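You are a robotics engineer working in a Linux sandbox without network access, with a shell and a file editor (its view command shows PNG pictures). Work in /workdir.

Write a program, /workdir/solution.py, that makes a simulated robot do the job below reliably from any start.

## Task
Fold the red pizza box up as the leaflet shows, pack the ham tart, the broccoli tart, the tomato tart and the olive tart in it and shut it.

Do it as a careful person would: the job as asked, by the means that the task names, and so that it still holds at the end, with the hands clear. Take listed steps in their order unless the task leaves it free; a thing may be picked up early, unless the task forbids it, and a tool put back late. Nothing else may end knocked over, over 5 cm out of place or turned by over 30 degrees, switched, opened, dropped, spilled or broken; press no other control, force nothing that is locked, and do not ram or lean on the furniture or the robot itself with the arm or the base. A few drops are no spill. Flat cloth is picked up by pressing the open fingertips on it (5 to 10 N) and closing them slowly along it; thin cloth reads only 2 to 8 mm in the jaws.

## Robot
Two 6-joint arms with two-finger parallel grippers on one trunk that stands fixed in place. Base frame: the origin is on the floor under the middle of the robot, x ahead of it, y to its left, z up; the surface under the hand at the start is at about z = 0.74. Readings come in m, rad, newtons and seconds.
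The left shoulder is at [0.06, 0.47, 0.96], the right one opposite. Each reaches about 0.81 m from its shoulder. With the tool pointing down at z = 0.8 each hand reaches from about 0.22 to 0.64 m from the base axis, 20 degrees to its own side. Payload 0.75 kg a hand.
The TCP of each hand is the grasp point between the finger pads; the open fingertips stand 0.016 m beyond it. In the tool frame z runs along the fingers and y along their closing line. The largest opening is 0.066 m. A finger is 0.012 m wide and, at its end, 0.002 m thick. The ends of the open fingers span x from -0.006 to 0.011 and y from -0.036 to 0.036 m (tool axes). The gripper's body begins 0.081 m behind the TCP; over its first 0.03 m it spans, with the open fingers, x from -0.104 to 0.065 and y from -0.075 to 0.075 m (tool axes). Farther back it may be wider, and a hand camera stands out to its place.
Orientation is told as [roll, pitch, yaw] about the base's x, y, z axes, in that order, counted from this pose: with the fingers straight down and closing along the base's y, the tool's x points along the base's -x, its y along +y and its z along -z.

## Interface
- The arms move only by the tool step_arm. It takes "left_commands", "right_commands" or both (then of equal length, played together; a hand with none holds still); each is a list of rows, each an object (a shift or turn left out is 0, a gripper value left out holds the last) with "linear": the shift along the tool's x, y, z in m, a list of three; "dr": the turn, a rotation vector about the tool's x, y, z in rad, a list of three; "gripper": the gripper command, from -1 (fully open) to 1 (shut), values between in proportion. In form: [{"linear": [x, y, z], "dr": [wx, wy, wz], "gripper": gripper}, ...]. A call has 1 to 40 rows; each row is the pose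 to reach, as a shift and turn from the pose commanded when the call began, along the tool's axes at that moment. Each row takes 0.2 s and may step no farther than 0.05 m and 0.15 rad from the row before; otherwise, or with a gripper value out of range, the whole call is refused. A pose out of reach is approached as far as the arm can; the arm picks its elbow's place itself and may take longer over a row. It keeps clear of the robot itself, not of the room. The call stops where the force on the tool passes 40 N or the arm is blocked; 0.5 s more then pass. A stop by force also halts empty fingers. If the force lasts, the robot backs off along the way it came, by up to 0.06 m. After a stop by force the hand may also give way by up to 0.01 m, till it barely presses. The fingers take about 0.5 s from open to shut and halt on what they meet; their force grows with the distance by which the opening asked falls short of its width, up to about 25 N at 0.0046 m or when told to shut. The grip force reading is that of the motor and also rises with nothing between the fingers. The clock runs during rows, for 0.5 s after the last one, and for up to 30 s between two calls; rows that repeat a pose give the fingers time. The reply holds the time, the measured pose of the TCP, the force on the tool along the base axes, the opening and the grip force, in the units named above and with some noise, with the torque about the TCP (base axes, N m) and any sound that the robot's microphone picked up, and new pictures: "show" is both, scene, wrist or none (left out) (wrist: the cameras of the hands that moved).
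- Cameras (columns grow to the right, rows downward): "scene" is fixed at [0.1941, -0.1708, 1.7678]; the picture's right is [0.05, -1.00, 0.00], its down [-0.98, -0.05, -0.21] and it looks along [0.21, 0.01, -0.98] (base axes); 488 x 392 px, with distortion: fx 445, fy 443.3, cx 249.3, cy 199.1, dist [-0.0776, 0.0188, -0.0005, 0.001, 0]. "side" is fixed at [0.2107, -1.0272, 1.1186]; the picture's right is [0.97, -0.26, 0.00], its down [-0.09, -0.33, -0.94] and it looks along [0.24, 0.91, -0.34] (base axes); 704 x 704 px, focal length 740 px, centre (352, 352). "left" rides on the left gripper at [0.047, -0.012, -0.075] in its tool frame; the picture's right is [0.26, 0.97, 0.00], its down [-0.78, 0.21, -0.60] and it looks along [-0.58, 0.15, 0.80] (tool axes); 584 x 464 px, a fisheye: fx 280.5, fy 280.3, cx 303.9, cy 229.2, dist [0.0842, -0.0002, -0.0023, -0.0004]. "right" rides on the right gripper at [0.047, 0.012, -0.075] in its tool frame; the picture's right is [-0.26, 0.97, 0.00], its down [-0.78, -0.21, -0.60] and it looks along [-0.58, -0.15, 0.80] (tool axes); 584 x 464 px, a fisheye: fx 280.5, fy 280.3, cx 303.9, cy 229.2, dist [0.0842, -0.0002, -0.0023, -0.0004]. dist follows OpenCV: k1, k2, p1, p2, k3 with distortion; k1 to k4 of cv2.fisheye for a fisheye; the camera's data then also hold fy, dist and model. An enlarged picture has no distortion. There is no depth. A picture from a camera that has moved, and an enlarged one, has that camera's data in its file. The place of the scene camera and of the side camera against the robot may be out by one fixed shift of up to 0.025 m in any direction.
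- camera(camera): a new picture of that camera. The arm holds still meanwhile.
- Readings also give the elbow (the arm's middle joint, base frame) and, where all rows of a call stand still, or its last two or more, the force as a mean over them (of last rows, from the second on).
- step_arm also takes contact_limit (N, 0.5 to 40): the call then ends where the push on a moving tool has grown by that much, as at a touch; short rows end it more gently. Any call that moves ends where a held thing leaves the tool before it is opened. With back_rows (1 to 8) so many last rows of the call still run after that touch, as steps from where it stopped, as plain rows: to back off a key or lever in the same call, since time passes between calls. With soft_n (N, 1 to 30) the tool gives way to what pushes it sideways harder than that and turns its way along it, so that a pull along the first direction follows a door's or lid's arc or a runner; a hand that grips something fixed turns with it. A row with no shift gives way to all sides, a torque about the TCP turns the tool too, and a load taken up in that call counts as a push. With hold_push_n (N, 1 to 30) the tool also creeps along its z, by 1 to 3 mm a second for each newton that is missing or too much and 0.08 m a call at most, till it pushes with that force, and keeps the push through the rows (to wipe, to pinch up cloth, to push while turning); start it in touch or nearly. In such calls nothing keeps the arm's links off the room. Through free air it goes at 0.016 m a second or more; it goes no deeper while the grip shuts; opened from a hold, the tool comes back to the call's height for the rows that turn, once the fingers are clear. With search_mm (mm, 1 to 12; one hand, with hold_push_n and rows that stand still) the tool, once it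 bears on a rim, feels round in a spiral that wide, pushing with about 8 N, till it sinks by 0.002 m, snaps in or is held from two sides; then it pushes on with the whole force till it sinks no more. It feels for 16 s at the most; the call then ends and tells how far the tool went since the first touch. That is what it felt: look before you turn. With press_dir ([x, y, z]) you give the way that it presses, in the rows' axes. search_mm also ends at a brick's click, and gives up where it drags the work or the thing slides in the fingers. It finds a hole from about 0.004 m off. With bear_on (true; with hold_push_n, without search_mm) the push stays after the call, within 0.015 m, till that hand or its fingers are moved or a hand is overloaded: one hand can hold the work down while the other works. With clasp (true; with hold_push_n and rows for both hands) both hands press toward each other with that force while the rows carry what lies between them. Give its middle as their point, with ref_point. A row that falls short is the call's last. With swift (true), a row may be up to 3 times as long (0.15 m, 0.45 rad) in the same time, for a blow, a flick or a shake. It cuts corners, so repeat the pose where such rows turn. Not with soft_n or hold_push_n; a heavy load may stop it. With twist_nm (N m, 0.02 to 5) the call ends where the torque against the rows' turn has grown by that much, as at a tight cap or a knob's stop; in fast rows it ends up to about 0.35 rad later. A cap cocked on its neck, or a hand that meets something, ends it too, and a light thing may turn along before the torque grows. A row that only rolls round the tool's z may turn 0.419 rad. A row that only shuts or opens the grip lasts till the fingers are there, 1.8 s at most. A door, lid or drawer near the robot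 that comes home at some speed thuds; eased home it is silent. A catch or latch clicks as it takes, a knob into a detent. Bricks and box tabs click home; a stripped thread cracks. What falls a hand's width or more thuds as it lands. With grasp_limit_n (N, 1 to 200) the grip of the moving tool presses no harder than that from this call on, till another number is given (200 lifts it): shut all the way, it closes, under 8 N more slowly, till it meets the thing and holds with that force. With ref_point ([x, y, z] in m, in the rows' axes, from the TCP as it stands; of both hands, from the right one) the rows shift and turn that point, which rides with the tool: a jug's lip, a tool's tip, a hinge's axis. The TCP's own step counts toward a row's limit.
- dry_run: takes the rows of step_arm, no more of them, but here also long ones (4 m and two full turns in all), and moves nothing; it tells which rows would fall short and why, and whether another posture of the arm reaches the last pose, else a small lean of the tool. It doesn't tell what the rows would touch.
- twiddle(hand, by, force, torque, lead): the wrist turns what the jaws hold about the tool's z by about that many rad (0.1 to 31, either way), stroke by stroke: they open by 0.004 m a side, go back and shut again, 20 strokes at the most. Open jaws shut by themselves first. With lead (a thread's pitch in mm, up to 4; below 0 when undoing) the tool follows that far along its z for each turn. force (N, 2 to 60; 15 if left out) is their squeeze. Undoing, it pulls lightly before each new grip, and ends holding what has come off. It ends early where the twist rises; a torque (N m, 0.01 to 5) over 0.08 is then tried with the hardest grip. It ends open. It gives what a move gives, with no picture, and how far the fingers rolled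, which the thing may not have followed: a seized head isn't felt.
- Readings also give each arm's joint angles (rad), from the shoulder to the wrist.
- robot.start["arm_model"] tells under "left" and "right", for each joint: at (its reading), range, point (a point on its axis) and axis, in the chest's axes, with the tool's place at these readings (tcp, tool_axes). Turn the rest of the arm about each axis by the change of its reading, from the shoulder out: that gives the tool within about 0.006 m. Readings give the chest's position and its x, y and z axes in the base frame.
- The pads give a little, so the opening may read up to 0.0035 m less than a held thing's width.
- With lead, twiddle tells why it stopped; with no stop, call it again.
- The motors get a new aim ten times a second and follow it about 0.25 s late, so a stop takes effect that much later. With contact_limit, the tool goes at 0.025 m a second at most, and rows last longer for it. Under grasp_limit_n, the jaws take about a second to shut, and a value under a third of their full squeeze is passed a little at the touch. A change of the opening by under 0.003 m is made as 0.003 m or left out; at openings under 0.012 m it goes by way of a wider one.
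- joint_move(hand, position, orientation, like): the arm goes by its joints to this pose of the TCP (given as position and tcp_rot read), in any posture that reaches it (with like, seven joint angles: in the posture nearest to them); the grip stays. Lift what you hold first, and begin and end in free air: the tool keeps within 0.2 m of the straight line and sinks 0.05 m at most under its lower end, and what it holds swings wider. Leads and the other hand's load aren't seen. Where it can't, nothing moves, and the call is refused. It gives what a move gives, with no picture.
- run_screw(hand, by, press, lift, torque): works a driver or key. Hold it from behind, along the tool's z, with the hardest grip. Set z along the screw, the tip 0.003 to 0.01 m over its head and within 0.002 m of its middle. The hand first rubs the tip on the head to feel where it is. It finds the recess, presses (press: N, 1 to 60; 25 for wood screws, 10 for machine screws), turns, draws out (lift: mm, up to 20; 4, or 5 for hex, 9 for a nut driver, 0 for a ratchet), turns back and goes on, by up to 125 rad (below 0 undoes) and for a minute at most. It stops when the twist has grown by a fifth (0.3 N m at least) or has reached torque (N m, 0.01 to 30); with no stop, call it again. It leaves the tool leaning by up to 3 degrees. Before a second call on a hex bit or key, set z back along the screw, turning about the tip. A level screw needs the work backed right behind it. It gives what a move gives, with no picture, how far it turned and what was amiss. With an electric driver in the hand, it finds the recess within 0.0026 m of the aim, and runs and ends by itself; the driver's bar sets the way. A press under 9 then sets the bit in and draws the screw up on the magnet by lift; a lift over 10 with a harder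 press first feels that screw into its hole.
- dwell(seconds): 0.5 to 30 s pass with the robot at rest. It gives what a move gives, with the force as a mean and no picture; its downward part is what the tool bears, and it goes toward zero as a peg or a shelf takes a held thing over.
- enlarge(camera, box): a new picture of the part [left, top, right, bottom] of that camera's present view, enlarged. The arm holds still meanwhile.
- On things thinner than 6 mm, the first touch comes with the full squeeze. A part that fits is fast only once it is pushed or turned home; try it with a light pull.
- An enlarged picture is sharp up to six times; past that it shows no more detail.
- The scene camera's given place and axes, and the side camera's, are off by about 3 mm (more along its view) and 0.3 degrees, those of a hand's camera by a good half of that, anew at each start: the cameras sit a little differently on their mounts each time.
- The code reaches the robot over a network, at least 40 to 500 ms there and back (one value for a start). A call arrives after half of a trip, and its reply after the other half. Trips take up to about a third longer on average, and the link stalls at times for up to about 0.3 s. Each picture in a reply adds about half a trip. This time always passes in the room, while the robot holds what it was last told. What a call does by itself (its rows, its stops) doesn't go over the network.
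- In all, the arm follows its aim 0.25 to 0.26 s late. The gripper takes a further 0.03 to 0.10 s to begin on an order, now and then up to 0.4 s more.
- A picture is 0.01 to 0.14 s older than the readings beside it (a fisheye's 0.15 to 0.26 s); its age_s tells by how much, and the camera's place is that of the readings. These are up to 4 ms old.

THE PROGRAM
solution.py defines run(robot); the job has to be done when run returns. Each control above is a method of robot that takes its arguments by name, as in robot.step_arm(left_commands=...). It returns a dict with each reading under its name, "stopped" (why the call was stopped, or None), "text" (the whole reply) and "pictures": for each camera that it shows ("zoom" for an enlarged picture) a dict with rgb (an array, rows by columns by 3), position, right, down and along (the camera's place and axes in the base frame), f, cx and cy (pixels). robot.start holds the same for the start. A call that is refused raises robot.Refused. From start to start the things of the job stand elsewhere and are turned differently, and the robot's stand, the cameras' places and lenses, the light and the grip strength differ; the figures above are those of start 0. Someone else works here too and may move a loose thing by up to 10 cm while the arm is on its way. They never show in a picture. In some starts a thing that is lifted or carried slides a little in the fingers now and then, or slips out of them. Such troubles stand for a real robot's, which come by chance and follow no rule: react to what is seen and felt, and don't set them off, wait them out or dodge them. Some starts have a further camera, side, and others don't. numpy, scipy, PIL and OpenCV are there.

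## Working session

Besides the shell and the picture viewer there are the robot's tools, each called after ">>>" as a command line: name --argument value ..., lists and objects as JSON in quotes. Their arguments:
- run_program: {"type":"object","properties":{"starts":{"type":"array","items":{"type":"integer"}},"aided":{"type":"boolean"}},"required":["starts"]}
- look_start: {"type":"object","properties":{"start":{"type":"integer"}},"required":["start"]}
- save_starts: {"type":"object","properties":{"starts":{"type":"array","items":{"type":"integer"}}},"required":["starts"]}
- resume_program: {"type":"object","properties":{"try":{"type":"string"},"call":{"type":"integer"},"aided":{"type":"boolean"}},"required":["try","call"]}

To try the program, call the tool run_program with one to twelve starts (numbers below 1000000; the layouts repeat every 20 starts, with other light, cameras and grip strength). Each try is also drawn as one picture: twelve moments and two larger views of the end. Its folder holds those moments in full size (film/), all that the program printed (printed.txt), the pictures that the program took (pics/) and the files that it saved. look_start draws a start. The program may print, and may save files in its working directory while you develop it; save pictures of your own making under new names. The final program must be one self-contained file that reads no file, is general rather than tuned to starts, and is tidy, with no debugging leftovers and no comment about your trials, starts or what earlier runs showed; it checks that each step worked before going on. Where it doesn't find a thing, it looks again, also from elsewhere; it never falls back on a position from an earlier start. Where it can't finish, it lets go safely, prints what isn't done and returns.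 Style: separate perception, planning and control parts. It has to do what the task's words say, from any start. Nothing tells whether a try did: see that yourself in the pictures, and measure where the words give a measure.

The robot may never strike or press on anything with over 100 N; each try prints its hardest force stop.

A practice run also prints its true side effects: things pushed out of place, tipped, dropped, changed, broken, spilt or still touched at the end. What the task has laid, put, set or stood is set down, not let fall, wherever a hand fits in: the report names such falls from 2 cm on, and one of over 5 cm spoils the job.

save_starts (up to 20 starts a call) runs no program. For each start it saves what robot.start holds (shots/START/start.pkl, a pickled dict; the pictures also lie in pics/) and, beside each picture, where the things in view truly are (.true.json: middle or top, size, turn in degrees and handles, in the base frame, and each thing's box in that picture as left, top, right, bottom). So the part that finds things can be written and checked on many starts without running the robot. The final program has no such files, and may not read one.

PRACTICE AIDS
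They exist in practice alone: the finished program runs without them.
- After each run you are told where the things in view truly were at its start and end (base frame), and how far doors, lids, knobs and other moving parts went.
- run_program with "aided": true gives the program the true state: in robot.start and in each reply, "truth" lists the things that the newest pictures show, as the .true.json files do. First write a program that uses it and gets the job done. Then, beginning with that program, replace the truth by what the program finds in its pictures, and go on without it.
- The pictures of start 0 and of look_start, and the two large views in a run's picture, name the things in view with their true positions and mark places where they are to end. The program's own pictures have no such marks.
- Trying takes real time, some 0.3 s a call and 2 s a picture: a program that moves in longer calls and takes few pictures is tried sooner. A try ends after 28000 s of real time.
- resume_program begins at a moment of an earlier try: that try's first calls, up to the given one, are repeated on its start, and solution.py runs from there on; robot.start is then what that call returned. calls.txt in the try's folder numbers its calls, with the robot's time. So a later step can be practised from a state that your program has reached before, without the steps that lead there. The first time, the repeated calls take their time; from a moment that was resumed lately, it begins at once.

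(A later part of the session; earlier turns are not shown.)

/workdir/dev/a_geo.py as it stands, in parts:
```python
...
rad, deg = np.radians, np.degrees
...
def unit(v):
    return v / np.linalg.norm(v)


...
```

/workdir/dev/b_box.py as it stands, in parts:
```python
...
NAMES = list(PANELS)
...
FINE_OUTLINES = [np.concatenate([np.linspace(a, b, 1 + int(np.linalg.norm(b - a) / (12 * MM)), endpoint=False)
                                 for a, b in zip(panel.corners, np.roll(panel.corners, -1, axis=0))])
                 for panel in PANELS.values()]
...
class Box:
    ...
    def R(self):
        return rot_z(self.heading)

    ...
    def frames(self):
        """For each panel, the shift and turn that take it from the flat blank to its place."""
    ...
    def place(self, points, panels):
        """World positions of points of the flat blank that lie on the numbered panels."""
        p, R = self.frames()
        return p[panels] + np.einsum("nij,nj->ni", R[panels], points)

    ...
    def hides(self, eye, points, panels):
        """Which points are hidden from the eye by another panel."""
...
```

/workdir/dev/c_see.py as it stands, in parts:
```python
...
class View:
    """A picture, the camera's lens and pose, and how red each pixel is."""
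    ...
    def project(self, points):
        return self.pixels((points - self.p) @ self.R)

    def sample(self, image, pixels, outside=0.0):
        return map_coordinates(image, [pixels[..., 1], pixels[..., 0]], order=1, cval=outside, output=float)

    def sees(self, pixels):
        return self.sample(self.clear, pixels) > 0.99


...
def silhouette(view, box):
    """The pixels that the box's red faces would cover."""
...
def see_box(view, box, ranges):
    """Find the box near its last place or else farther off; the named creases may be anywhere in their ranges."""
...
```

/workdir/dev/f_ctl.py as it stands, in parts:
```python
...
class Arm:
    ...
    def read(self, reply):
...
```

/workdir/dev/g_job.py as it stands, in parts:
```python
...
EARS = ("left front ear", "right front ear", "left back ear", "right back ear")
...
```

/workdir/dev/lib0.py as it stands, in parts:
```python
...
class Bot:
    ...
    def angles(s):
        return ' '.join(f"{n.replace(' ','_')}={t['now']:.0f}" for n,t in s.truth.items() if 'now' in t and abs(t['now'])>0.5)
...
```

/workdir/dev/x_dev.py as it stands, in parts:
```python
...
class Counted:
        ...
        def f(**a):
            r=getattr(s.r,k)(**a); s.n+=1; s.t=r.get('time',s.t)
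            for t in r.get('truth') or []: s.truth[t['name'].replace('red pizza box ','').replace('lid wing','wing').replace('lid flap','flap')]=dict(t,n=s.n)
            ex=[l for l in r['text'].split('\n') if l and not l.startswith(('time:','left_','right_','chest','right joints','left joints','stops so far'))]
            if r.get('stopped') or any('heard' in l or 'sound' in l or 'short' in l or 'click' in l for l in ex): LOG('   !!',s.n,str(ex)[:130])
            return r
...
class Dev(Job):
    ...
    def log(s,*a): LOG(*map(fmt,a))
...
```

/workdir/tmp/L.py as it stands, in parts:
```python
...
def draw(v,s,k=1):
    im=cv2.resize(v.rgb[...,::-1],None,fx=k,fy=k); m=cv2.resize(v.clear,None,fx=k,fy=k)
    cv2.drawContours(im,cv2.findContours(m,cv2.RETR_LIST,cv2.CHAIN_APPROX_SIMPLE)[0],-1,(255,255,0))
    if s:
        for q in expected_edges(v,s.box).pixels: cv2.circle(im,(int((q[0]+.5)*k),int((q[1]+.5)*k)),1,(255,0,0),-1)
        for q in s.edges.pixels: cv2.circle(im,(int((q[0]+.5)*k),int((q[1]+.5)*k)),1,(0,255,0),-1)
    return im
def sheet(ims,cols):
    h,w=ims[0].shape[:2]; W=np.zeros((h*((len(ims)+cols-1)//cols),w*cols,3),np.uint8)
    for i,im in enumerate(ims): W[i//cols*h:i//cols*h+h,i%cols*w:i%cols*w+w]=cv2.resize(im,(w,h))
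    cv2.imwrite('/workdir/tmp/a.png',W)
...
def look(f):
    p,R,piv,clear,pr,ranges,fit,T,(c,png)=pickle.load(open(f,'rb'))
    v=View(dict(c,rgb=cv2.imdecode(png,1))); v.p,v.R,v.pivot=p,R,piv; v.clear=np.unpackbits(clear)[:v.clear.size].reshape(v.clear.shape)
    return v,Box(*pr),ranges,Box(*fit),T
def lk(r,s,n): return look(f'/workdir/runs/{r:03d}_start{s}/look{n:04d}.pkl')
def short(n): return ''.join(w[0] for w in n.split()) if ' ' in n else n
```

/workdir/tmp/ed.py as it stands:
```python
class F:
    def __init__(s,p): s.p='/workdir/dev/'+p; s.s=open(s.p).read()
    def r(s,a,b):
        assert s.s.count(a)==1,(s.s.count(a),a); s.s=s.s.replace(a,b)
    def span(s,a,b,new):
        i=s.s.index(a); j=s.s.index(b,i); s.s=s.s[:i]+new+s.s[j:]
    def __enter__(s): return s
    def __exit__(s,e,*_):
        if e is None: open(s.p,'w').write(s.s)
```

```bash
cd /workdir && cat tmp/L.py; cat tmp/t21.py; cat tmp/t23.py; cat dev/x_dev.py; ls runs/070_start45 | head -30
```

```text
import glob,json,pickle,sys,time
exec(''.join(open(f).read() for f in sorted(glob.glob('/workdir/dev/[a-w]_*.py'))))
np.set_printoptions(precision=1, suppress=True, linewidth=160)
def load(p):
    d=json.load(open(p+'.json')); d['rgb']=cv2.imread(p+'.png')[...,::-1].copy(); return d
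def draw(v,s,k=1):
    im=cv2.resize(v.rgb[...,::-1],None,fx=k,fy=k); m=cv2.resize(v.clear,None,fx=k,fy=k)
    cv2.drawContours(im,cv2.findContours(m,cv2.RETR_LIST,cv2.CHAIN_APPROX_SIMPLE)[0],-1,(255,255,0))
    if s:
        for q in expected_edges(v,s.box).pixels: cv2.circle(im,(int((q[0]+.5)*k),int((q[1]+.5)*k)),1,(255,0,0),-1)
        for q in s.edges.pixels: cv2.circle(im,(int((q[0]+.5)*k),int((q[1]+.5)*k)),1,(0,255,0),-1)
    return im
def sheet(ims,cols):
    h,w=ims[0].shape[:2]; W=np.zeros((h*((len(ims)+cols-1)//cols),w*cols,3),np.uint8)
    for i,im in enumerate(ims): W[i//cols*h:i//cols*h+h,i%cols*w:i%cols*w+w]=cv2.resize(im,(w,h))
    cv2.imwrite('/workdir/tmp/a.png',W)
def truths(s):
    T={}
    for f in glob.glob(f'/workdir/shots/{s}/pics/*.true.json'):
        for t in json.load(open(f))['things']: T[t['name']]=t
    return T
def look(f):
    p,R,piv,clear,pr,ranges,fit,T,(c,png)=pickle.load(open(f,'rb'))
    v=View(dict(c,rgb=cv2.imdecode(png,1))); v.p,v.R,v.pivot=p,R,piv; v.clear=np.unpackbits(clear)[:v.clear.size].reshape(v.clear.shape)
    return v,Box(*pr),ranges,Box(*fit),T
def lk(r,s,n): return look(f'/workdir/runs/{r:03d}_start{s}/look{n:04d}.pkl')
def short(n): return ''.join(w[0] for w in n.split()) if ' ' in n else n
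import os; os.environ['OMP_NUM_THREADS']='1'; os.environ['OPENBLAS_NUM_THREADS']='1'
exec(open('/workdir/tmp/L.py').read())
if 'see_box' not in globals(): exec(open('/workdir/tmp/p1.py').read())
cv2.setNumThreads(1)
from multiprocessing import Pool
def one(f):
    v,pr,rg,fit,T=look(f)
    if 'prep' in globals(): prep(v)
    t=time.time(); s=see_box(v,pr,rg); t=time.time()-t; b=s.box
    e={n:(deg(b.angles[n])-T[n],T[n],deg(s.doubt.get(n,0))) for n in rg if n in T}
    if 'wall top' in e and 'inner wall' in e: w=e.pop('wall top'); i=e['inner wall']; e['inner wall']=(w[0]+i[0],w[1]+i[1],0)
    return f,(b.p-fit.p)[:2]*1000,deg(b.heading-fit.heading),e,s.share,len(s.edges),t,likeness(v,b)-likeness(v,fit)
if __name__=='__main__':
    fs=[f for a in sys.argv[1:] for f in sorted(glob.glob(f'/workdir/runs/{a}.pkl'))]
    with Pool(2) as P: out=P.map(one,fs,4)
    E={}; bad=0
    for f,dp,dh,e,sh,n,t,dl in out:
        for k,x in e.items(): E.setdefault(k,[]).append(x[0])
        if np.abs(dp).max()>4 or abs(dh)>1 or any(abs(x[0])>4 and (x[2]<14 or k not in EARS) for k,x in e.items()):
            bad+=1
            if bad<45: print(f[18:-4].replace('start','').replace('look',''),dp,f'{dh:.1f} s{sh:.2f} n{n} dl{dl:.0f}',' '.join(f'{short(k)}:{x[1]:.0f}{x[0]:+.0f}~{x[2]:.0f}' for k,x in e.items() if abs(x[0])>2))
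    print(bad,'bad of',len(out),'t',np.mean([o[6] for o in out]))
    print(' '.join(f'{short(k)}:{np.median(x):.1f}/{np.percentile(np.abs(x),90):.1f}' for k,x in E.items()))
exec(open('/workdir/tmp/L.py').read())
ims=[]
for a in sys.argv[1:]:
    r,s,n=map(int,a.split(','))
    v,pr,rg,fit,T=lk(r,s,n); seen=see_box(v,pr,rg); b=seen.box
    print(a,f'{seen.share:.2f}',b.p*1000,f'h{deg(b.heading):.1f}',' '.join(f"{short(k)}:{deg(b.angles[k]):.0f}~{deg(seen.doubt[k]):.0f}(T{T.get(k,np.nan):.0f})" for k in rg))
    ims.append(draw(v,seen)[:380])
sheet(ims,min(3,len(ims)))
import pickle,base64,zlib,traceback
np.set_printoptions(precision=1, suppress=True, linewidth=160)
def LOG(*a):
    with open('log.txt','a') as f: print(*a,file=f)
    if Dev.loud: print(*a)
def short(n): return ''.join(w[0] for w in n.split()) if ' ' in n else n
class Counted:
    def __init__(s,robot,n=0): s.r=robot; s.n=n; s.start=robot.start; s.Refused=robot.Refused; s.truth={}; s.t=0
    def __getattr__(s,k):
        def f(**a):
            r=getattr(s.r,k)(**a); s.n+=1; s.t=r.get('time',s.t)
            for t in r.get('truth') or []: s.truth[t['name'].replace('red pizza box ','').replace('lid wing','wing').replace('lid flap','flap')]=dict(t,n=s.n)
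            ex=[l for l in r['text'].split('\n') if l and not l.startswith(('time:','left_','right_','chest','right joints','left joints','stops so far'))]
            if r.get('stopped') or any('heard' in l or 'sound' in l or 'short' in l or 'click' in l for l in ex): LOG('   !!',s.n,str(ex)[:130])
            return r
        return f
def fmt(x): return f'{x:.1f}' if isinstance(x,(float,np.floating)) else str(x)
class Dev(Job):
    cheat=1; loud=0
    def where(s):
        t=s.rig.robot.truth.get('red pizza box'); return np.array(t['centre'][:2])*1000 if t else ''
    def log(s,*a): LOG(*map(fmt,a))
    def now(s):
        R=s.rig.robot; return {n:t['now'] for n,t in R.truth.items() if n in PANELS and t['n']==R.n and 'now' in t}
    def true(s,names):
        T=s.now(); return 'T'+'+'.join(f"{T[n]:.0f}" if n in T else '?' for n in names)
    def rep(s,t):
        s.log(t,s.true(['back wall','lid','flap']),s.where(),'R',(s.right.pose()[0]-s.right.goal.p)*1000,'L',(s.left.pose()[0]-s.left.goal.p)*1000)
    def see(s,view,ranges):
        R=s.rig.robot; T=s.now(); prior=s.box; seen=see_box(view,prior,ranges); b=seen.box; w=s.where()
        LOG(f"  saw#{R.n} n{len(seen.edges)} {seen.share:.2f}",(b.p[:2]*1000).round(),f"z{(b.p[2]-TABLE)*1000:.1f} h{deg(b.heading):.1f}",(b.p[:2]*1000-w).round() if len(w) else '',' '.join(f"{short(n)}:{deg(b.angles[n]):.0f}"+(f"!{T[n]:.0f}" if n in T and abs(T[n]-deg(b.angles[n]))>3 else '' if n in T else '?') for n in NAMES[1:] if n in ranges or n in T and abs(T[n]-deg(prior.angles[n]))>11))
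        t=b.bent(**{n:rad(a) for n,a in T.items()})
        s.dump(view,'look',(prior.p,prior.heading,prior.angles),ranges,(t.p,t.heading,t.angles),T)
        return seen
    def dump(s,view,name,*more):
        pickle.dump((view.p,view.R,view.pivot,np.packbits(view.clear),*more,({k:x for k,x in view.lens.items() if k!='rgb'},cv2.imencode('.png',view.rgb)[1])),open(f'{name}{s.rig.robot.n:04d}.pkl','wb'))
    def saw_tarts(s,view,seen):
        R=s.rig.robot; T={n.split()[0]:t for n,t in R.truth.items() if n.endswith('tart')}; out=''
        for t in seen:
            d={n:t.top-q['centre']-Z*.011 for n,q in T.items()}; n=min(d,key=lambda n:np.linalg.norm(d[n])) if d else None
            if n and np.linalg.norm(d[n])<.03:
                out+=f" {n[0]}{'' if n==t.name else '>'+t.name[0].upper()}{t.clarity*100:.0f}{(d[n]*1000).round().astype(int).tolist()}".replace(', ',',')
            else: out+=f' X{t.name[0]}{t.clarity*100:.0f}@{t.top[0]:.2f},{t.top[1]:.2f}'
        LOG(f'  tarts#{R.n}',out); s.dump(view,'tart',T)
    def zoom(s,P,half,c='side'):
        v=s.cams.get(c) or s.cams['scene']; c=c if c in s.cams else 'scene'; x,y=v.project(np.array(P)); H,W=v.lens['hw']; a=half*v.lens['f']/np.linalg.norm(P-v.p); b=a*H/W
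        return s.rig.robot.enlarge(camera=c,box=[int(max(0,x-a)),int(max(0,y-b)),int(min(W,x+a)),int(min(H,y+b))])
    def save(s,name):
        R=s.rig.robot; s.rig.robot=None; rp=s.rig.reply; s.rig.reply=None
        pickle.dump((R.n,s.__dict__),open(f'ck_{R.n}.pkl','wb')); s.rig.robot=R; s.rig.reply=rp; LOG(f'## {name} call {R.n} t {R.t:.0f}')
    def do(s,first=0,last=99):
        for k,(name,step) in enumerate(s.steps()):
            if first<=k<=last:
                try: step()
                except Failure as e: print('FAIL',name,e,s.rig.robot.n); LOG('FAIL',name,e); return
                except Exception: print(traceback.format_exc()[-700:]); return
                s.save(f'{k} {name}')
def begin(robot):
    import sys,types
    m=sys.modules['sol']=types.ModuleType('sol')
    for k,c in list(globals().items()):
        if isinstance(c,type) and c.__module__==__name__: c.__module__='sol'; setattr(m,k,c)
    if 'STATE' in globals():
        n,d=pickle.loads(zlib.decompress(base64.b64decode(STATE)))
        j=Dev.__new__(Dev); j.__dict__=d; j.rig.robot=Counted(robot,n); j.rig.reply=robot.start; return j
    j=Dev(Rig(Counted(robot))); j.cams={}
    for c in ('side','scene'):
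        if c in robot.start['pictures']:
            v=View(robot.start['pictures'][c]); v.lens={k:x for k,x in v.lens.items() if k!='rgb'}; v.lens['hw']=v.rgb.shape[:2]; v.rgb=v.log=v.red=v.clear=v.yellow=None; j.cams[c]=v
    return j
calls.txt
ck_311.pkl
ck_36.pkl
film
film.png
log.txt
look0036.pkl
look0038.pkl
look0050.pkl
look0062.pkl
look0069.pkl
look0080.pkl
look0091.pkl
look0103.pkl
look0115.pkl
look0126.pkl
look0128.pkl
look0138.pkl
look0150.pkl
look0162.pkl
look0173.pkl
look0185.pkl
look0196.pkl
look0205.pkl
look0215.pkl
look0226.pkl
look0236.pkl
look0246.pkl
look0257.pkl
look0268.pkl
```

```bash
cd /workdir && cat > tmp/t23.py <<'E'
exec(open('/workdir/tmp/L.py').read())
ims=[]
for a in sys.argv[1:]:
    r,s,n=map(int,a.split(','))
    v,pr,rg,fit,T=lk(r,s,n); seen=see_box(v,pr,rg); b=seen.box
    print(a,f'{seen.share:.2f}',b.p*1000,f'h{deg(b.heading):.1f}',' '.join(f"{short(k)}:{deg(b.angles[k]):.0f}(T{T.get(k,np.nan):.0f})" for k in rg))
    ims.append(draw(v,seen)[:400])
    ims.append(cv2.applyColorMap(np.uint8(np.clip((v.red+0.2)/1.4,0,1)*255),cv2.COLORMAP_JET)[:400])
sheet(ims,2)
E
sed -i 's/deg(s.doubt.get(n,0))/0/' tmp/t21.py
python3 tmp/t23.py 70,45,173 70,45,302
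```

```text
70,45,173 0.59 [ 401.3 -272.5  740.1] h-0.3 rs:31(T15) rfe:-8(T0) rbe:-8(T0)
70,45,302 0.79 [ 406.5 -273.   739.8] h-0.0 rs:87(T30) rfe:-4(T0) rbe:-1(T0)
```

View /workdir/tmp/a.png

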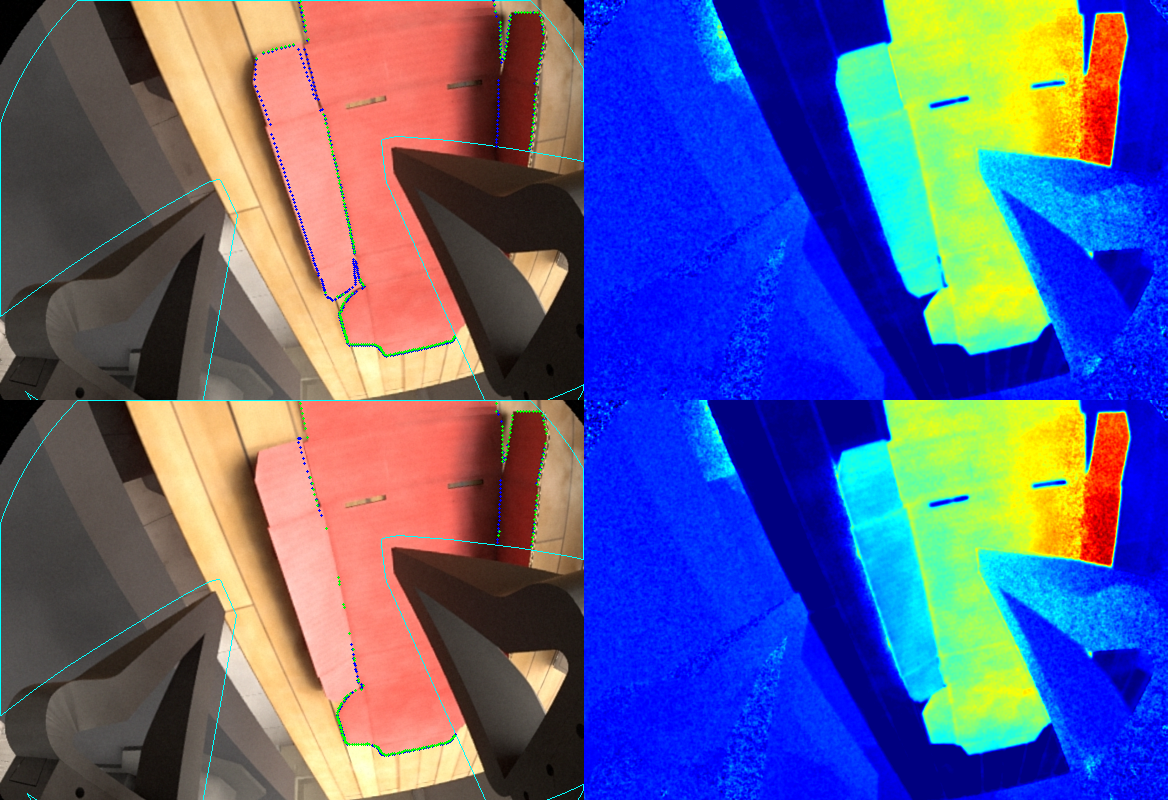

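```bash
cd /workdir && ls -d runs/*/ | while read d; do n=$(ls $d | grep -c '^look'); [ $n -gt 0 ] && echo -n "$(basename $d):$n "; done; echo; nproc; cat > tmp/t30.py <<'E'
import os; os.environ['OMP_NUM_THREADS']='1'; os.environ['OPENBLAS_NUM_THREADS']='1'
exec(open('/workdir/tmp/L.py').read())
cv2.setNumThreads(1)
from multiprocessing import Pool
def one(f):
    v,pr,rg,fit,T=look(f)
    m=silhouette(v,fit); k=lambda n:np.ones((n,n),np.uint8)
    ins=(cv2.erode(m,k(9))>0)&(v.clear>0); out=(cv2.dilate(m,k(61))>0)&(cv2.dilate(m,k(13))==0)&(v.clear>0)
    far=(cv2.dilate(m,k(13))==0)&(v.clear>0)
    if ins.sum()<500: return None
    hand='L' if v.p[1]>-0.1 and 0 else 'R'
    return [*np.percentile(v.red[ins],(3,10,50,90)),*np.percentile(v.red[out],(10,50,90,97)),np.median(v.red[far])]
if __name__=='__main__':
  with Pool(2) as P:
    for d in sorted(glob.glob('/workdir/runs/06[5-9]_*')+glob.glob('/workdir/runs/070_*')):
        fs=sorted(glob.glob(d+'/look*.pkl'))[::2]
        if len(fs)<10: continue
        o=np.array([x for x in P.map(one,fs) if x]); 
        print(d[14:].ljust(13),'in3 min %.2f in10 min %.2f med %.2f in50 %.2f..%.2f'%(o[:,0].min(),o[:,1].min(),np.median(o[:,1]),o[:,2].min(),o[:,2].max()),' out50 %.2f..%.2f out90 med %.2f max %.2f out97 med %.2f max %.2f far %.2f'%(o[:,5].min(),o[:,5].max(),np.median(o[:,6]),o[:,6].max(),np.median(o[:,7]),o[:,7].max(),np.median(o[:,8])))
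E
python3 tmp/t30.py
```

```text
027_start0:5 028_start0:10 029_start0:12 030_start0:6 031_start0:7 032_start0:18 033_start0:5 034_start0:1 035_start0:16 036_start0:13 037_start0:7 038_start0:1 039_start0:2 040_start0:29 041_start0:12 042_start0:15 043_start0:7 044_start0:2 046_start0:1 048_start0:15 049_start1:4 049_start12:4 049_start2:4 049_start25:4 049_start8:4 057_start0:2 058_start0:2 059_start0:1 062_start1:13 062_start13:64 062_start16:64 062_start29:68 062_start3:67 062_start8:54 063_start1:74 063_start29:64 063_start3:84 063_start4:73 063_start5:71 063_start8:76 064_start5:3 065_start5:11 066_start5:6 067_start5:7 068_start21:77 068_start23:84 068_start26:73 068_start27:73 068_start30:82 068_start31:68 068_start32:76 068_start33:73 068_start34:75 068_start35:70 068_start36:71 068_start38:71 069_start26:1 070_start22:76 070_start24:80 070_start28:80 070_start37:80 070_start39:79 070_start40:82 070_start45:36 070_start49:84 
2
068_start21   in3 min -0.49 in10 min -0.33 med 0.63 in50 0.66..0.85  out50 -0.17..-0.09 out90 med -0.06 max 0.03 out97 med -0.01 max 0.90 far -0.06
068_start23   in3 min -0.49 in10 min -0.40 med 0.78 in50 0.76..0.85  out50 -0.10..0.02 out90 med 0.03 max 0.10 out97 med 0.05 max 0.18 far 0.03
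068_start26   in3 min -0.36 in10 min -0.35 med 0.73 in50 0.77..0.94  out50 -0.09..-0.01 out90 med 0.01 max 0.07 out97 med 0.04 max 0.99 far -0.01
068_start27   in3 min -0.50 in10 min -0.48 med 0.70 in50 0.71..0.88  out50 -0.15..-0.04 out90 med 0.02 max 0.10 out97 med 0.10 max 0.94 far 0.00
068_start30   in3 min -0.46 in10 min -0.34 med 0.78 in50 0.82..0.91  out50 -0.04..0.04 out90 med 0.07 max 0.12 out97 med 0.11 max 0.98 far 0.05
068_start31   in3 min -0.47 in10 min -0.39 med 0.70 in50 0.75..0.88  out50 -0.11..-0.04 out90 med -0.02 max 0.03 out97 med 0.00 max 0.22 far -0.04
068_start32   in3 min -0.45 in10 min -0.37 med 0.73 in50 0.76..0.88  out50 -0.09..-0.02 out90 med 0.02 max 0.09 out97 med 0.06 max 0.67 far 0.00
068_start33   in3 min -0.42 in10 min -0.39 med 0.62 in50 0.65..0.88  out50 -0.18..-0.05 out90 med -0.06 max 0.08 out97 med 0.02 max 0.99 far -0.09
068_start34   in3 min -0.40 in10 min -0.38 med 0.70 in50 0.74..0.89  out50 -0.12..-0.04 out90 med -0.02 max 0.05 out97 med 0.00 max 0.96 far -0.03
068_start35   in3 min -0.35 in10 min -0.27 med 0.60 in50 0.54..0.83  out50 -0.19..-0.05 out90 med -0.02 max 0.04 out97 med 0.03 max 0.29 far -0.00
068_start36   in3 min -0.37 in10 min -0.35 med 0.69 in50 0.78..0.89  out50 -0.08..0.00 out90 med 0.04 max 0.09 out97 med 0.06 max 0.11 far 0.02
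068_start38   in3 min -0.27 in10 min -0.10 med 0.58 in50 0.62..0.85  out50 -0.16..-0.09 out90 med -0.07 max 0.01 out97 med -0.05 max 0.70 far -0.09
070_start22   in3 min -0.41 in10 min -0.34 med 0.72 in50 0.75..0.92  out50 -0.10..-0.03 out90 med -0.01 max 0.05 out97 med 0.01 max 0.15 far -0.03
070_start24   in3 min -0.40 in10 min -0.37 med 0.69 in50 0.71..0.89  out50 -0.11..-0.03 out90 med 0.04 max 0.21 out97 med 0.11 max 0.97 far -0.00
070_start28   in3 min -0.41 in10 min -0.39 med 0.75 in50 0.78..0.92  out50 -0.06..-0.00 out90 med 0.05 max 0.06 out97 med 0.07 max 0.84 far 0.01
070_start37   in3 min -0.40 in10 min -0.25 med 0.48 in50 0.57..0.81  out50 -0.23..-0.11 out90 med -0.08 max -0.00 out97 med -0.05 max 0.15 far -0.11
070_start39   in3 min -0.37 in10 min -0.14 med 0.58 in50 0.64..0.82  out50 -0.14..-0.07 out90 med -0.02 max 0.08 out97 med 0.04 max 0.80 far -0.04
070_start40   in3 min -0.47 in10 min -0.30 med 0.73 in50 0.76..0.89  out50 -0.11..0.00 out90 med 0.03 max 0.07 out97 med 0.05 max 0.19 far 0.00
070_start45   in3 min 0.22 in10 min 0.27 med 0.40 in50 0.54..0.62  out50 -0.20..-0.11 out90 med -0.06 max 0.03 out97 med -0.03 max 0.14 far -0.02
070_start49   in3 min -0.46 in10 min -0.41 med 0.71 in50 0.74..0.88  out50 -0.11..-0.05 out90 med -0.02 max 0.14 out97 med 0.02 max 0.26 far -0.04
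```

```bash
cd /workdir && cat > tmp/t31.py <<'E'
import os; os.environ['OMP_NUM_THREADS']='1'; os.environ['OPENBLAS_NUM_THREADS']='1'
exec(open('/workdir/tmp/L.py').read())
cv2.setNumThreads(1)
v,*_=lk(70,45,302)
for n,(x,y) in dict(glare=(300,170),glare2=(285,90),base=(370,60),wood=(200,60),wood2=(400,375),floor=(60,150),white=(250,330),shadow=(250,100),dark=(520,60)).items():
    print(n,v.rgb[y-3:y+4,x-3:x+4].reshape(-1,3).mean(0),'%.2f'%v.red[y-3:y+4,x-3:x+4].mean())
from multiprocessing import Pool
def one(f):
    v,pr,rg,fit,T=look(f); out=[]
    for k,n in enumerate(NAMES):
        o=FINE_OUTLINES[k]; c=o.mean(0); pts=np.concatenate([c+(o-c)*t for t in (0.2,0.5)])
        P=fit.place(pts,np.full(len(pts),k)); px=v.project(P); p,R=[x[k] for x in fit.frames()]
        if abs(unit(v.p-P.mean(0))@R[:,2])<0.3: continue
        ok=v.sees(px)&~fit.hides(v.p,P,np.full(len(pts),k))
        if ok.sum()<10: continue
        out.append((np.median(v.sample(v.red,px[ok])),f[14:-4],n,[int(np.median(v.sample(v.rgb[...,j],px[ok]))) for j in range(3)]))
    return out
if __name__=='__main__':
  with Pool(2) as P:
    for d in sorted(glob.glob('/workdir/runs/06[2-9]_*')+glob.glob('/workdir/runs/070_*')):
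        fs=sorted(glob.glob(d+'/look*.pkl'))
        if len(fs)<20: continue
        o=sorted(x for r in P.map(one,fs) for x in r if x[3][0]>200 and x[0]>0.05)
        print(d[14:],' | '.join(f'{x[0]:.2f} {x[1][-3:]} {short(x[2])} {x[3]}' for x in o[:3:2]))
E
python3 tmp/t31.py
```

```text
glare [254.1 191.6 180.9] 0.22
glare2 [254.3 176.5 163.3] 0.28
base [254.1 123.9 109.5] 0.57
wood [254.7 211.1 140.5] -0.21
wood2 [250.4 213.  147.4] -0.20
floor [65.9 63.2 61.1] 0.01
white [114.8 101.8  94.6] 0.04
shadow [91.4 59.4 35. ] -0.06
dark [109.6  29.2  23. ] 0.97
062_start13 0.31 555 rw [254, 169, 154] | 0.35 057 rbe [254, 162, 148]
062_start16 0.43 541 rw [254, 146, 131] | 0.48 520 rw [254, 137, 122]
062_start29 0.59 146 rbe [217, 107, 98] | 0.61 146 rs [221, 106, 96]
062_start3 0.39 595 rw [246, 164, 164] | 0.43 574 rw [238, 151, 150]
062_start8 0.56 588 rw [254, 130, 121] | 0.60 468 rw [254, 125, 116]
063_start1 0.40 104 rbe [254, 152, 139] | 0.42 123 rbe [254, 151, 138]
063_start29 0.59 137 rbe [211, 104, 96] | 0.61 126 rbe [241, 117, 107]
063_start3 0.10 983 base [206, 135, 93] | 0.40 629 rw [229, 151, 150]
063_start4 0.31 563 rw [254, 173, 161] | 0.39 167 rbe [254, 159, 149]
063_start5 0.60 194 flap [254, 121, 109] | 0.62 351 flap [254, 118, 105]
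063_start8 0.58 483 flap [254, 128, 117] | 0.60 539 rw [237, 118, 110]
068_start21 0.56 081 rbe [254, 121, 103] | 0.58 552 rw [233, 109, 92]
068_start23 0.74 143 wt [208, 77, 61] | 0.75 187 wt [207, 76, 60]
068_start26 0.74 113 rw [202, 89, 87] | 0.75 394 rw [201, 88, 86]
068_start27 0.56 543 flap [254, 125, 110] | 0.63 543 lid [254, 113, 97]
068_start30 0.75 609 rw [254, 111, 107] | 0.77 630 rw [246, 106, 102]
068_start31 0.72 488 rw [204, 93, 90]
068_start32 0.72 407 flap [203, 93, 92] | 0.73 091 flap [206, 95, 94]
068_start33 0.46 537 rw [254, 140, 123] | 0.56 093 rbe [254, 125, 111]
068_start34 0.63 551 rw [245, 112, 99] | 0.66 541 rw [233, 101, 90]
068_start35 0.37 478 rw [254, 159, 146] | 0.44 460 rw [254, 143, 129]
068_start36 0.44 221 flap [254, 142, 126] | 0.50 328 flap [254, 133, 118]
068_start38 0.43 071 rbe [254, 154, 145] | 0.44 061 rbe [254, 151, 142]
070_start22 0.68 268 wt [203, 89, 80] | 0.68 082 wt [202, 88, 79]
070_start24 0.46 541 rw [254, 145, 134] | 0.49 180 rbe [254, 141, 130]
070_start28 
070_start37 0.30 571 rw [255, 169, 152] | 0.31 466 flap [254, 160, 139]
070_start39 0.38 569 rw [239, 157, 152] | 0.41 559 rw [219, 136, 130]
070_start40 0.46 140 rbe [253, 136, 118] | 0.50 132 rbe [246, 126, 109]
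070_start45 0.24 302 rs [254, 186, 174] | 0.25 162 rs [254, 184, 173]
070_start49 0.68 106 wt [203, 88, 79] | 0.71 393 flap [209, 90, 84]
```

```bash
cd /workdir && sed -n 276,385p dev/g_job.py; cat dev/h_run.py
```

```text
    def slide_box(self, x, y, length):
        """Slide the box square to a place, or as near as leaves room for so much of it in front."""
        walls = [name for name in SIDES if self.box.angles[name] > rad(72)]
        for tolerance in (10 * MM, 25 * MM):
            turn = -self.box.heading if walls else 0.0
            places = [self.box] + slide_path(self.box, x, min(y, self.limit[1] - length), turn, self.limit)
            if np.linalg.norm(places[-1].p - self.box.p) < tolerance and abs(turn) < 5 * tolerance:
                return
            with self.attempt():
                if walls:
                    self.pull_by_wall(places, walls)
                else:
                    self.drag_by_floor(places)
            self.survey_front({})

    def pull_by_wall(self, places, walls):
        rig, arm = self.rig, self.right
        grip = min(((name, sign) for name in walls for sign in (1, -1)),
                   key=lambda grip: strain(arm, [wall_grip(box, *grip, 0.0) for box in places]))
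        rig.travel(arm, wall_grip(self.box, *grip, 30 * MM, 55 * MM), HOVER + TIP + 30 * MM, hold=0)
        rig.approach(arm, [wall_grip(self.box, *grip, 30 * MM)])
        rig.move(arm, [wall_grip(self.box, *grip, 0.0)], hold=3, grasp_limit_n=20)
        self.log("slide", *grip, arm.width * 1000, arm.grip_force, places[-1].p * 1000)
        rig.move(arm, [wall_grip(box, *grip, 0.0, 1.5 * MM) for box in places], speed=0.01, turn=0.04)
        self.box = min(places, key=lambda box: np.linalg.norm(wall_grip(box, *grip, 0.0).p - arm.goal.p))
        rig.move(arm, [replace(arm.goal, width=30 * MM)], hold=2, grasp_limit_n=200)
        rig.withdraw(arm, [arm.goal.shifted(Z * 90 * MM)], hold=0)

    def drag_by_floor(self, places):
        rig, arm = self.rig, self.right
        yaw = min(rad((0, 90, -90)), key=lambda yaw: strain(arm, [floor_grip(box, yaw) for box in places]))
        rig.travel(arm, floor_grip(self.box, yaw, 70 * MM), HOVER + TIP, hold=0)
        rig.approach(arm, [floor_grip(self.box, yaw, 8 * MM)])
        rig.move(arm, [floor_grip(self.box, yaw, press=press) for press in (0, 6, 12)], speed=0.003)
        rig.move(arm, [floor_grip(box, yaw, press=12) for box in places], speed=0.008, turn=0.04)
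        self.log("drag", places[-1].p * 1000, self.where())
        self.box = places[-1]
        rig.withdraw(arm, [arm.goal.eased(0), arm.goal.eased(0).shifted(Z * 90 * MM)], speed=0.015)

    # -- folding the box up -------------------------------------------------

    def fold_sides(self):
        for name in sorted(SIDES, key=lambda name: best_stance(self.right, FLAPS[name], self.box)[1]):
            self.fold_flap(name, rad(87), rad(158), FLAT_PLACE)
            self.slide_box(*FLAT_PLACE)

    def fold_ears(self):
        """A back ear that stands out far would jam the back wall as that comes up."""
        for name, rest in zip(EARS, rad((77, 77, 81, 81))):
            self.fold_ear(name, rest)
        self.slide_box(*FLAT_PLACE)

    def raise_front(self):
        """The front wall is too long to pinch, so the inner wall is creased first and serves as a handle."""
        self.fold_flap("inner wall", rad(87), rad(175), FLAT_PLACE)
        self.slide_box(*HOOKED_PLACE)
        self.fold_flap("front wall", rad(47), rad(91), HOOKED_PLACE)

    def lock_front(self):
        for _ in range(5):
            self.slide_box(*LOCKING_PLACE)
            for bend in rad((25, 15, 15)):
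                if FLAPS["inner wall"].angle(self.box) > rad(58):
                    with self.attempt():
                        self.straighten_inner_wall(bend)
                    top = self.box.angles["wall top"]
                    self.survey_front({**self.near("front wall", 14, 14), "inner wall": rad((10, 100)),
                                       "wall top": (top / 2, top + rad(3))})
                    self.slide_box(*LOCKING_PLACE)
            self.save("st")
            with self.attempt():
                self.roll_over()
                self.press_tabs()
                self.let_go()
            self.use(self.right)
            locked = dict.fromkeys(carried_by("front wall"), rad(90))
            self.box = self.box.bent(**locked)
            self.survey_front({"front wall": rad((10, 92)), "wall top": rad((0, 92)), "inner wall": rad((30, 100))})
            if self.box.angles["front wall"] > rad(76) and FLAPS["inner wall"].angle(self.box) > rad(145):
                self.box = self.box.bent(**locked, **dict.fromkeys((*SIDES, *EARS[:2]), rad(90)))
                return
            if self.box.angles["front wall"] < rad(44):
                self.fold_flap("front wall", rad(47), rad(91), HOOKED_PLACE)
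        raise Failure("the tabs won't go into their slots")

    def straighten_inner_wall(self, bend):
        rig, arm = self.rig, self.right
        (high, around, touching), squeeze, back = straighten_path(self.box, 1, bend)
        rig.travel(arm, high, TABLE + 0.14)
        rig.approach(arm, [around])
        rig.move(arm, [touching], speed=0.005, hold=2)
        for part in np.array_split(squeeze, 3):
            rig.move(arm, list(part), speed=0.003, turn=0.03)
            self.log("straighten", arm.width * 1000, self.true(carried_by("front wall")))
        rig.move(arm, back, speed=0.012)

    def roll_over(self):
        """Tip the inner wall over the ears and clamp it against the front wall."""
        rig, arm = self.rig, self.right
        above, touching, *path = lock_path(self.box, 1)
        rig.travel(arm, above, TABLE + 0.14)
        rig.settle(arm)
        rig.move(arm, [touching], speed=0.01)
        for way in path:
            rig.move(arm, [way], speed=0.004)
            self.log("roll", (arm.pose()[0] - way.p) * 1000, arm.width * 1000, arm.force[2], self.true(carried_by("front wall") + ["left side"]), self.where())
        rig.move(arm, [path[-1].shifted(-Z * 3 * MM, force=-Z * 12)], speed=0.002, hold=2)
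        rig.dwell(3)
        self.log("clamp", (arm.pose()[0] - way.p) * 1000, arm.width * 1000, arm.force[2], self.true(carried_by("front wall") + ["left side"]), self.where())
def run(robot):
    job = Job(Rig(robot))
    steps = job.steps()
    for number, (_, step) in enumerate(steps):
        try:
            step()
        except Exception as why:
            print(f"Stopped: {why}. Not done: {'; '.join(name for name, _ in steps[number:])}.")
            with suppress(Failure, robot.Refused):
                job.let_go()
            return
    print("The box is folded up, packed and shut.")
```

```bash
cd /workdir && mkdir -p old/c12 && cp dev/*.py old/c12/ && cat > tmp/t32.py <<'E'
import os; os.environ['OMP_NUM_THREADS']='1'; os.environ['OPENBLAS_NUM_THREADS']='1'
exec(open('/workdir/tmp/L.py').read())
cv2.setNumThreads(1)
from multiprocessing import Pool
GAIN=float(sys.argv[1])
def boost(v):
    r,g,_=np.exp(v.log).transpose(2,0,1)-8
    v.red=v.red+np.maximum(v.red,0)*np.clip((g-110)/50,0,1.5)*np.clip((r-200)/40,0,1)
def one(f):
    out=[]
    for mode in (0,1):
        v,pr,rg,fit,T=look(f)
        if GAIN!=1:
            w=View(dict(v.lens,rgb=np.uint8(np.clip(v.rgb*GAIN,0,255)))); w.p,w.R,w.pivot,w.clear=v.p,v.R,v.pivot,v.clear; v=w
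        if mode: boost(v)
        s=see_box(v,pr,rg); b=s.box
        e={n:deg(b.angles[n])-T[n] for n in rg if n in T}
        if 'wall top' in e and 'inner wall' in e: e['inner wall']+=e.pop('wall top')
        out.append((np.abs(b.p-fit.p)[:2].max()*1000,e,s.share))
    return f,out
if __name__=='__main__':
    fs=[f for a in sys.argv[3:] for f in sorted(glob.glob(f'/workdir/runs/{a}.pkl'))][::int(sys.argv[2])]
    with Pool(2) as P: out=P.map(one,fs,4)
    worst=lambda o:max([o[0]]+[abs(x) for k,x in o[1].items() if k not in EARS])
    for m in (0,1):
        w=np.array([worst(o[m]) for f,o in out]); print('mode',m,'n',len(w),'>4:',(w>4).sum(),'>8:',(w>8).sum(),'>15:',(w>15).sum(),'share %.3f'%np.mean([o[m][2] for f,o in out]),'low',sum(o[m][2]<0.55 for f,o in out))
    for f,o in out:
        if worst(o[1])>max(6,worst(o[0])+2) or worst(o[1])>12: print(f[14:-4],*['%.0fmm %.2f '%(x[0],x[2])+' '.join(f'{short(k)}:{e:+.0f}' for k,e in x[1].items() if abs(e)>3)+' |' for x in o])
E
time python3 tmp/t32.py 1 1 '070_start45/look*' '070_start37/look*'
```

```text
mode 0 n 116 >4: 18 >8: 12 >15: 9 share 0.806 low 0
mode 1 n 116 >4: 13 >8: 8 >15: 7 share 0.845 low 0
070_start45/look0173 0mm 0.59 rs:+16 rfe:-8 rbe:-8 | 0mm 0.71 rs:+13 |
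070_start45/look0185 0mm 0.57 rs:+19 rfe:-11 rbe:-10 | 1mm 0.67 rs:+20 |
070_start45/look0337 0mm 0.67 rs:+46 rfe:-20 | 0mm 0.67 rs:+46 rfe:-16 |
070_start45/look0348 0mm 0.59 rs:+43 rfe:-15 | 0mm 0.56 rs:+43 rfe:-14 |
070_start45/look0360 0mm 0.78 rs:+36 rfe:-6 | 0mm 0.83 rs:+35 |
070_start45/look0370 0mm 0.60 rs:+22 rfe:-5 | 0mm 0.65 rs:+21 |
070_start45/look0382 0mm 0.69 rs:+28 rfe:+34 | 0mm 0.82 rs:+35 rfe:-5 |
070_start37/look0948 0mm 0.63  | 1mm 0.68 flap:-18 |
real	1m58.118s
user	3m40.080s
sys	0m0.693s
```

```bash
cd /workdir && python3 - <<'E'
exec(open('tmp/ed.py').read())
with F('c_see.py') as f:
    f.r('''        self.log = np.log(cv2.GaussianBlur(self.rgb.astype(np.float32), (0, 0), 0.7) + 8)
        self.red = self.log @ np.float32([1, -2, 1])
''','''        smooth = cv2.GaussianBlur(self.rgb.astype(np.float32), (0, 0), 0.7)
        self.log = np.log(smooth + 8)
        red = self.log @ np.float32([1, -2, 1])
        # Where the light is too bright for the camera, red pales to pink.
        paled = np.clip((smooth[..., 0] - 200) / 40, 0, 1) * np.clip((smooth[..., 1] - 120) / 45, 0, 1.5)
        self.red = red + np.maximum(red, 0) * paled
''')
E
python3 tmp/t23.py 70,37,948 70,45,302; ./lg 070 37 | tail -22
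```

```text
70,37,948 0.70 [ 390.  -219.3  739.3] h1.2 bw:90(Tnan) lid:93(T94) flap:67(T85)
70,45,302 0.87 [ 406.3 -273.6  740.2] h0.1 rs:30(T30) rfe:0(T0) rbe:1(T0)
s906 n300 0.71 [388. -218.] z-0.3 h-0.0 [-7. -7.] bw:34? lid:8!2
fork T?+2+53 [395. -211.] R [-0.5 0.4 -1.] L [-0.9 1. -3.]
fork T?+4+53 [395. -211.] R [0.1 -1.6 -1.6] L [-0.9 1. -3.]
fork T?+6+53 [395. -211.] R [-0.8 0.9 1.1] L [-0.9 1. -3.]
fork T84+6+53 [395. -211.] R [-0.3 2. 0.6] L [-0.9 1. -3.]
fork T90+59+53 [395. -211.] R [-1.7 -0.6 -2.1] L [-0.9 1. -3.]
69 T90+69+53 [395. -211.] R [-0.1 0.1 -0.6] L [-3.1 0.2 -1.]
s926 n123 0.56 [391. -220.] z-1.0 h2.1 [-4. -9.] bw:92 lid:67 flap:52
tuck T90+69+53 [395. -211.] R [0.1 0.4 -0.4] L [-0.8 -0.2 -1.7]
tuck T90+70+64 [395. -211.] R [0.4 1.7 -0.2] L [-0.3 -0.3 0.4]
tuck T90+70+85 [395. -210.] R [0.6 1.9 -0.] L [-0.1 -1.2 0.6]
tuck T88+76+90 [395. -209.] R [0.9 0.8 -0.2] L [2.9 1.9 1.1]
tuck T87+74+102 [395. -209.] R [-0.4 0.4 -0.4] L [0.7 2.3 -5.]
tuck T87+76+104 [394. -209.] R [-1. 0. 0.1] L [1.5 -0.1 0.6]
tuck T88+79+106 [394. -209.] R [-1.1 0.9 -0.4] L [1. 0.2 0.7]
tuck T87+84+101 [394. -209.] R [-1.5 0.8 -2.] L [0.6 0.6 -0.7]
83 T87+88+90 [394. -209.] R [-2.2 -0.2 -2.1] L [-2. 0.5 -5.2]
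s942 n120 0.64 [389. -218.] z-1.1 h0.7 [-5. -9.] lid:88
rim 77.1
93 T88+94+86 [394. -209.] R [-2.2 -0.6 -0.7] L [1.5 0.7 -1.2]
s948 n136 0.63 [390. -218.] z-1.2 h1.2 [-4. -9.] bw:89? lid:92 flap:88
## 11 shut the lid call 949 t 2129
```

View /workdir/tmp/a.png

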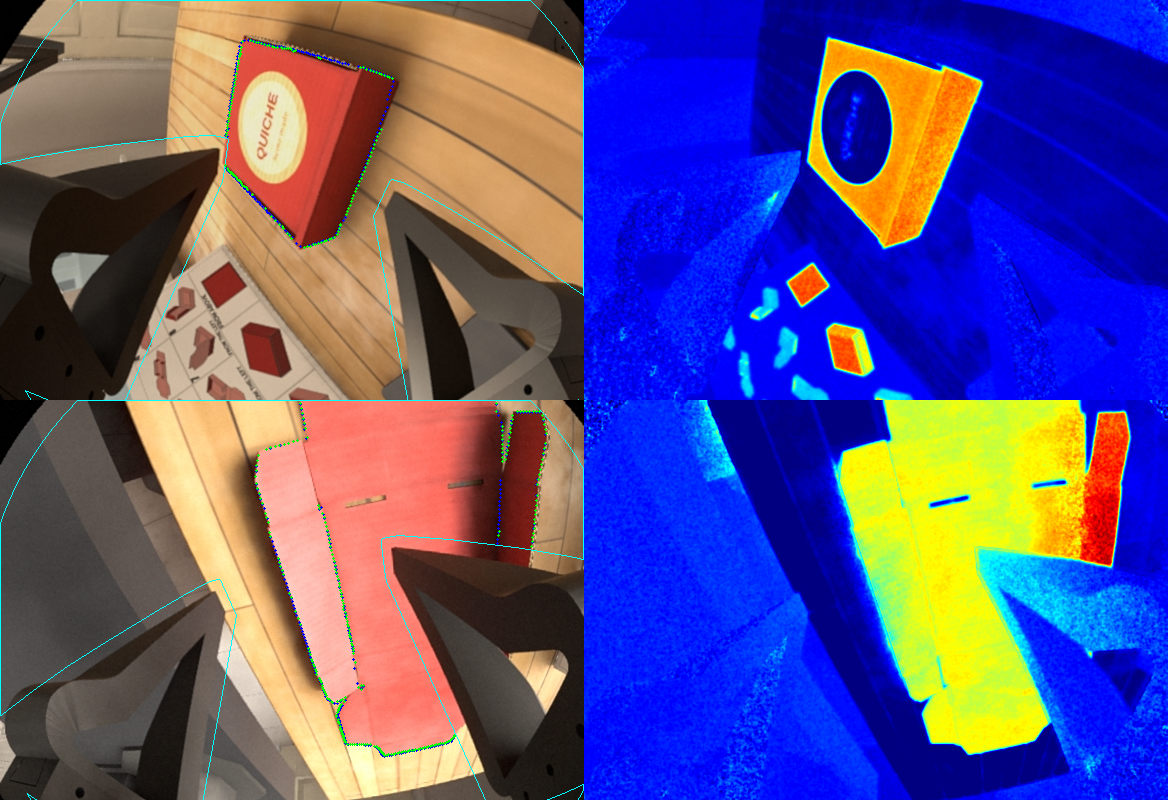

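```bash
cd /workdir && cat > tmp/t32.py <<'E'
import os; os.environ['OMP_NUM_THREADS']='1'; os.environ['OPENBLAS_NUM_THREADS']='1'
exec(open('/workdir/tmp/L.py').read())
cv2.setNumThreads(1)
from multiprocessing import Pool
G={'plain':(1,1,1),'wide':(1,1,1),'over':(1.35,1.35,1.35),'under':(.55,.55,.55),'mag':(1.03,.96,1.02),'green':(.97,1.04,.98),'warm':(1.1,1,.88),'cold':(.9,1,1.12)}
MODES=sys.argv[1].split(',')
def one(f):
    out=[]
    for mode in MODES:
        v,pr,rg,fit,T=look(f)
        if any(n in T and not deg(rg[n][0])-5<T[n]<deg(rg[n][1])+5 for n in rg if n not in EARS): return None
        if 'wide' in MODES and not any(abs(deg(x[1])-102)<.01 for x in rg.values()): return None
        w=View(dict(v.lens,rgb=np.uint8(np.clip(v.rgb*np.array(G[mode]),0,255)))); w.p,w.R,w.pivot,w.clear=v.p,v.R,v.pivot,v.clear; v=w
        if mode=='wide': rg={k:(0.,x[1]) if abs(deg(x[1])-102)<.01 else x for k,x in rg.items()}
        s=see_box(v,pr,rg); b=s.box
        e={n:deg(b.angles[n])-T[n] for n in rg if n in T}
        if 'wall top' in e and 'inner wall' in e: e['inner wall']+=e.pop('wall top')
        if T.get('lid',0)>80: e.pop('flap',0)
        out.append((np.abs(b.p-fit.p)[:2].max()*1000,e,s.share))
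    return f,out
if __name__=='__main__':
    fs=[f for a in sys.argv[3:] for f in sorted(glob.glob(f'/workdir/runs/{a}.pkl'))][::int(sys.argv[2])]
    with Pool(2) as P: out=[x for x in P.map(one,fs,2) if x]
    worst=lambda o:max([o[0]]+[abs(x) for k,x in o[1].items() if k not in EARS])
    for m,mode in enumerate(MODES):
        w=np.array([worst(o[m]) for f,o in out]); print(mode,'n',len(w),'>4:',(w>4).sum(),'>8:',(w>8).sum(),'>15:',(w>15).sum(),'share %.3f'%np.mean([o[m][2] for f,o in out]),'low',sum(o[m][2]<0.55 for f,o in out))
    k=0
    for f,o in out:
        if max(map(worst,o))>10 and k<30: k+=1; print(f[14:-4].replace('start','').replace('look',''),*[mode+' %.0fmm %.2f '%(x[0],x[2])+' '.join(f'{short(k)}:{e:+.0f}' for k,e in x[1].items() if abs(e)>5)+' |' for mode,x in zip(MODES,o) if worst(x)>10])
E
(time python3 tmp/t32.py plain,over,under,mag,green 7 '070_*/look*' '068_*/look*'; python3 tmp/t32.py plain,wide 1 '070_*/look*' '068_*/look*') > tmp/o32.txt 2>&1; cat tmp/o32.txt
```

```text
Still running in the background as job /tmp/bash_jobs.1000/1ad22ae05c4f (pid 7928).
```

```bash
cd /workdir && cat tmp/o32.txt
```

```text
plain n 212 >4: 18 >8: 8 >15: 0 share 0.834 low 1
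over n 212 >4: 19 >8: 8 >15: 2 share 0.821 low 1
under n 212 >4: 19 >8: 9 >15: 2 share 0.831 low 2
mag n 212 >4: 12 >8: 5 >15: 1 share 0.839 low 2
green n 212 >4: 20 >8: 6 >15: 0 share 0.829 low 2
070_24/0707 over 0mm 0.71 flap:-10 |
070_37/0047 green 1mm 0.73 rs:-15 |
070_45/0162 over 1mm 0.81 rs:+49 | under 0mm 0.67 rs:+20 |
070_45/0236 over 0mm 0.74 rs:+59 | under 0mm 0.68 rs:+37 |
068_31/0454 plain 0mm 0.84 iw:-15 | over 0mm 0.80 iw:-13 | under 0mm 0.81 iw:-13 |
068_31/0790 under 0mm 0.80 lid:+10 |
068_34/0864 mag 2mm 0.51 rbe:-8 rs:+8 lbe:-9 bw:+5 wt:+19 |
068_35/0438 plain 0mm 0.89 iw:-14 |
068_36/0650 plain 0mm 0.82 flap:-12 | over 0mm 0.81 flap:-12 | under 0mm 0.82 flap:-12 | mag 1mm 0.83 flap:-11 | green 0mm 0.81 flap:-11 |

real	7m35.697s
user	14m57.825s
sys	0m3.044s
plain n 666 >4: 22 >8: 2 >15: 1 share 0.835 low 0
wide n 666 >4: 27 >8: 2 >15: 1 share 0.836 low 0
070_22/0596 plain 0mm 0.85 flap:-24 | wide 0mm 0.85 flap:-24 |
068_21/0048 plain 0mm 0.78 rs:-11 | wide 0mm 0.78 rs:-11 |
```

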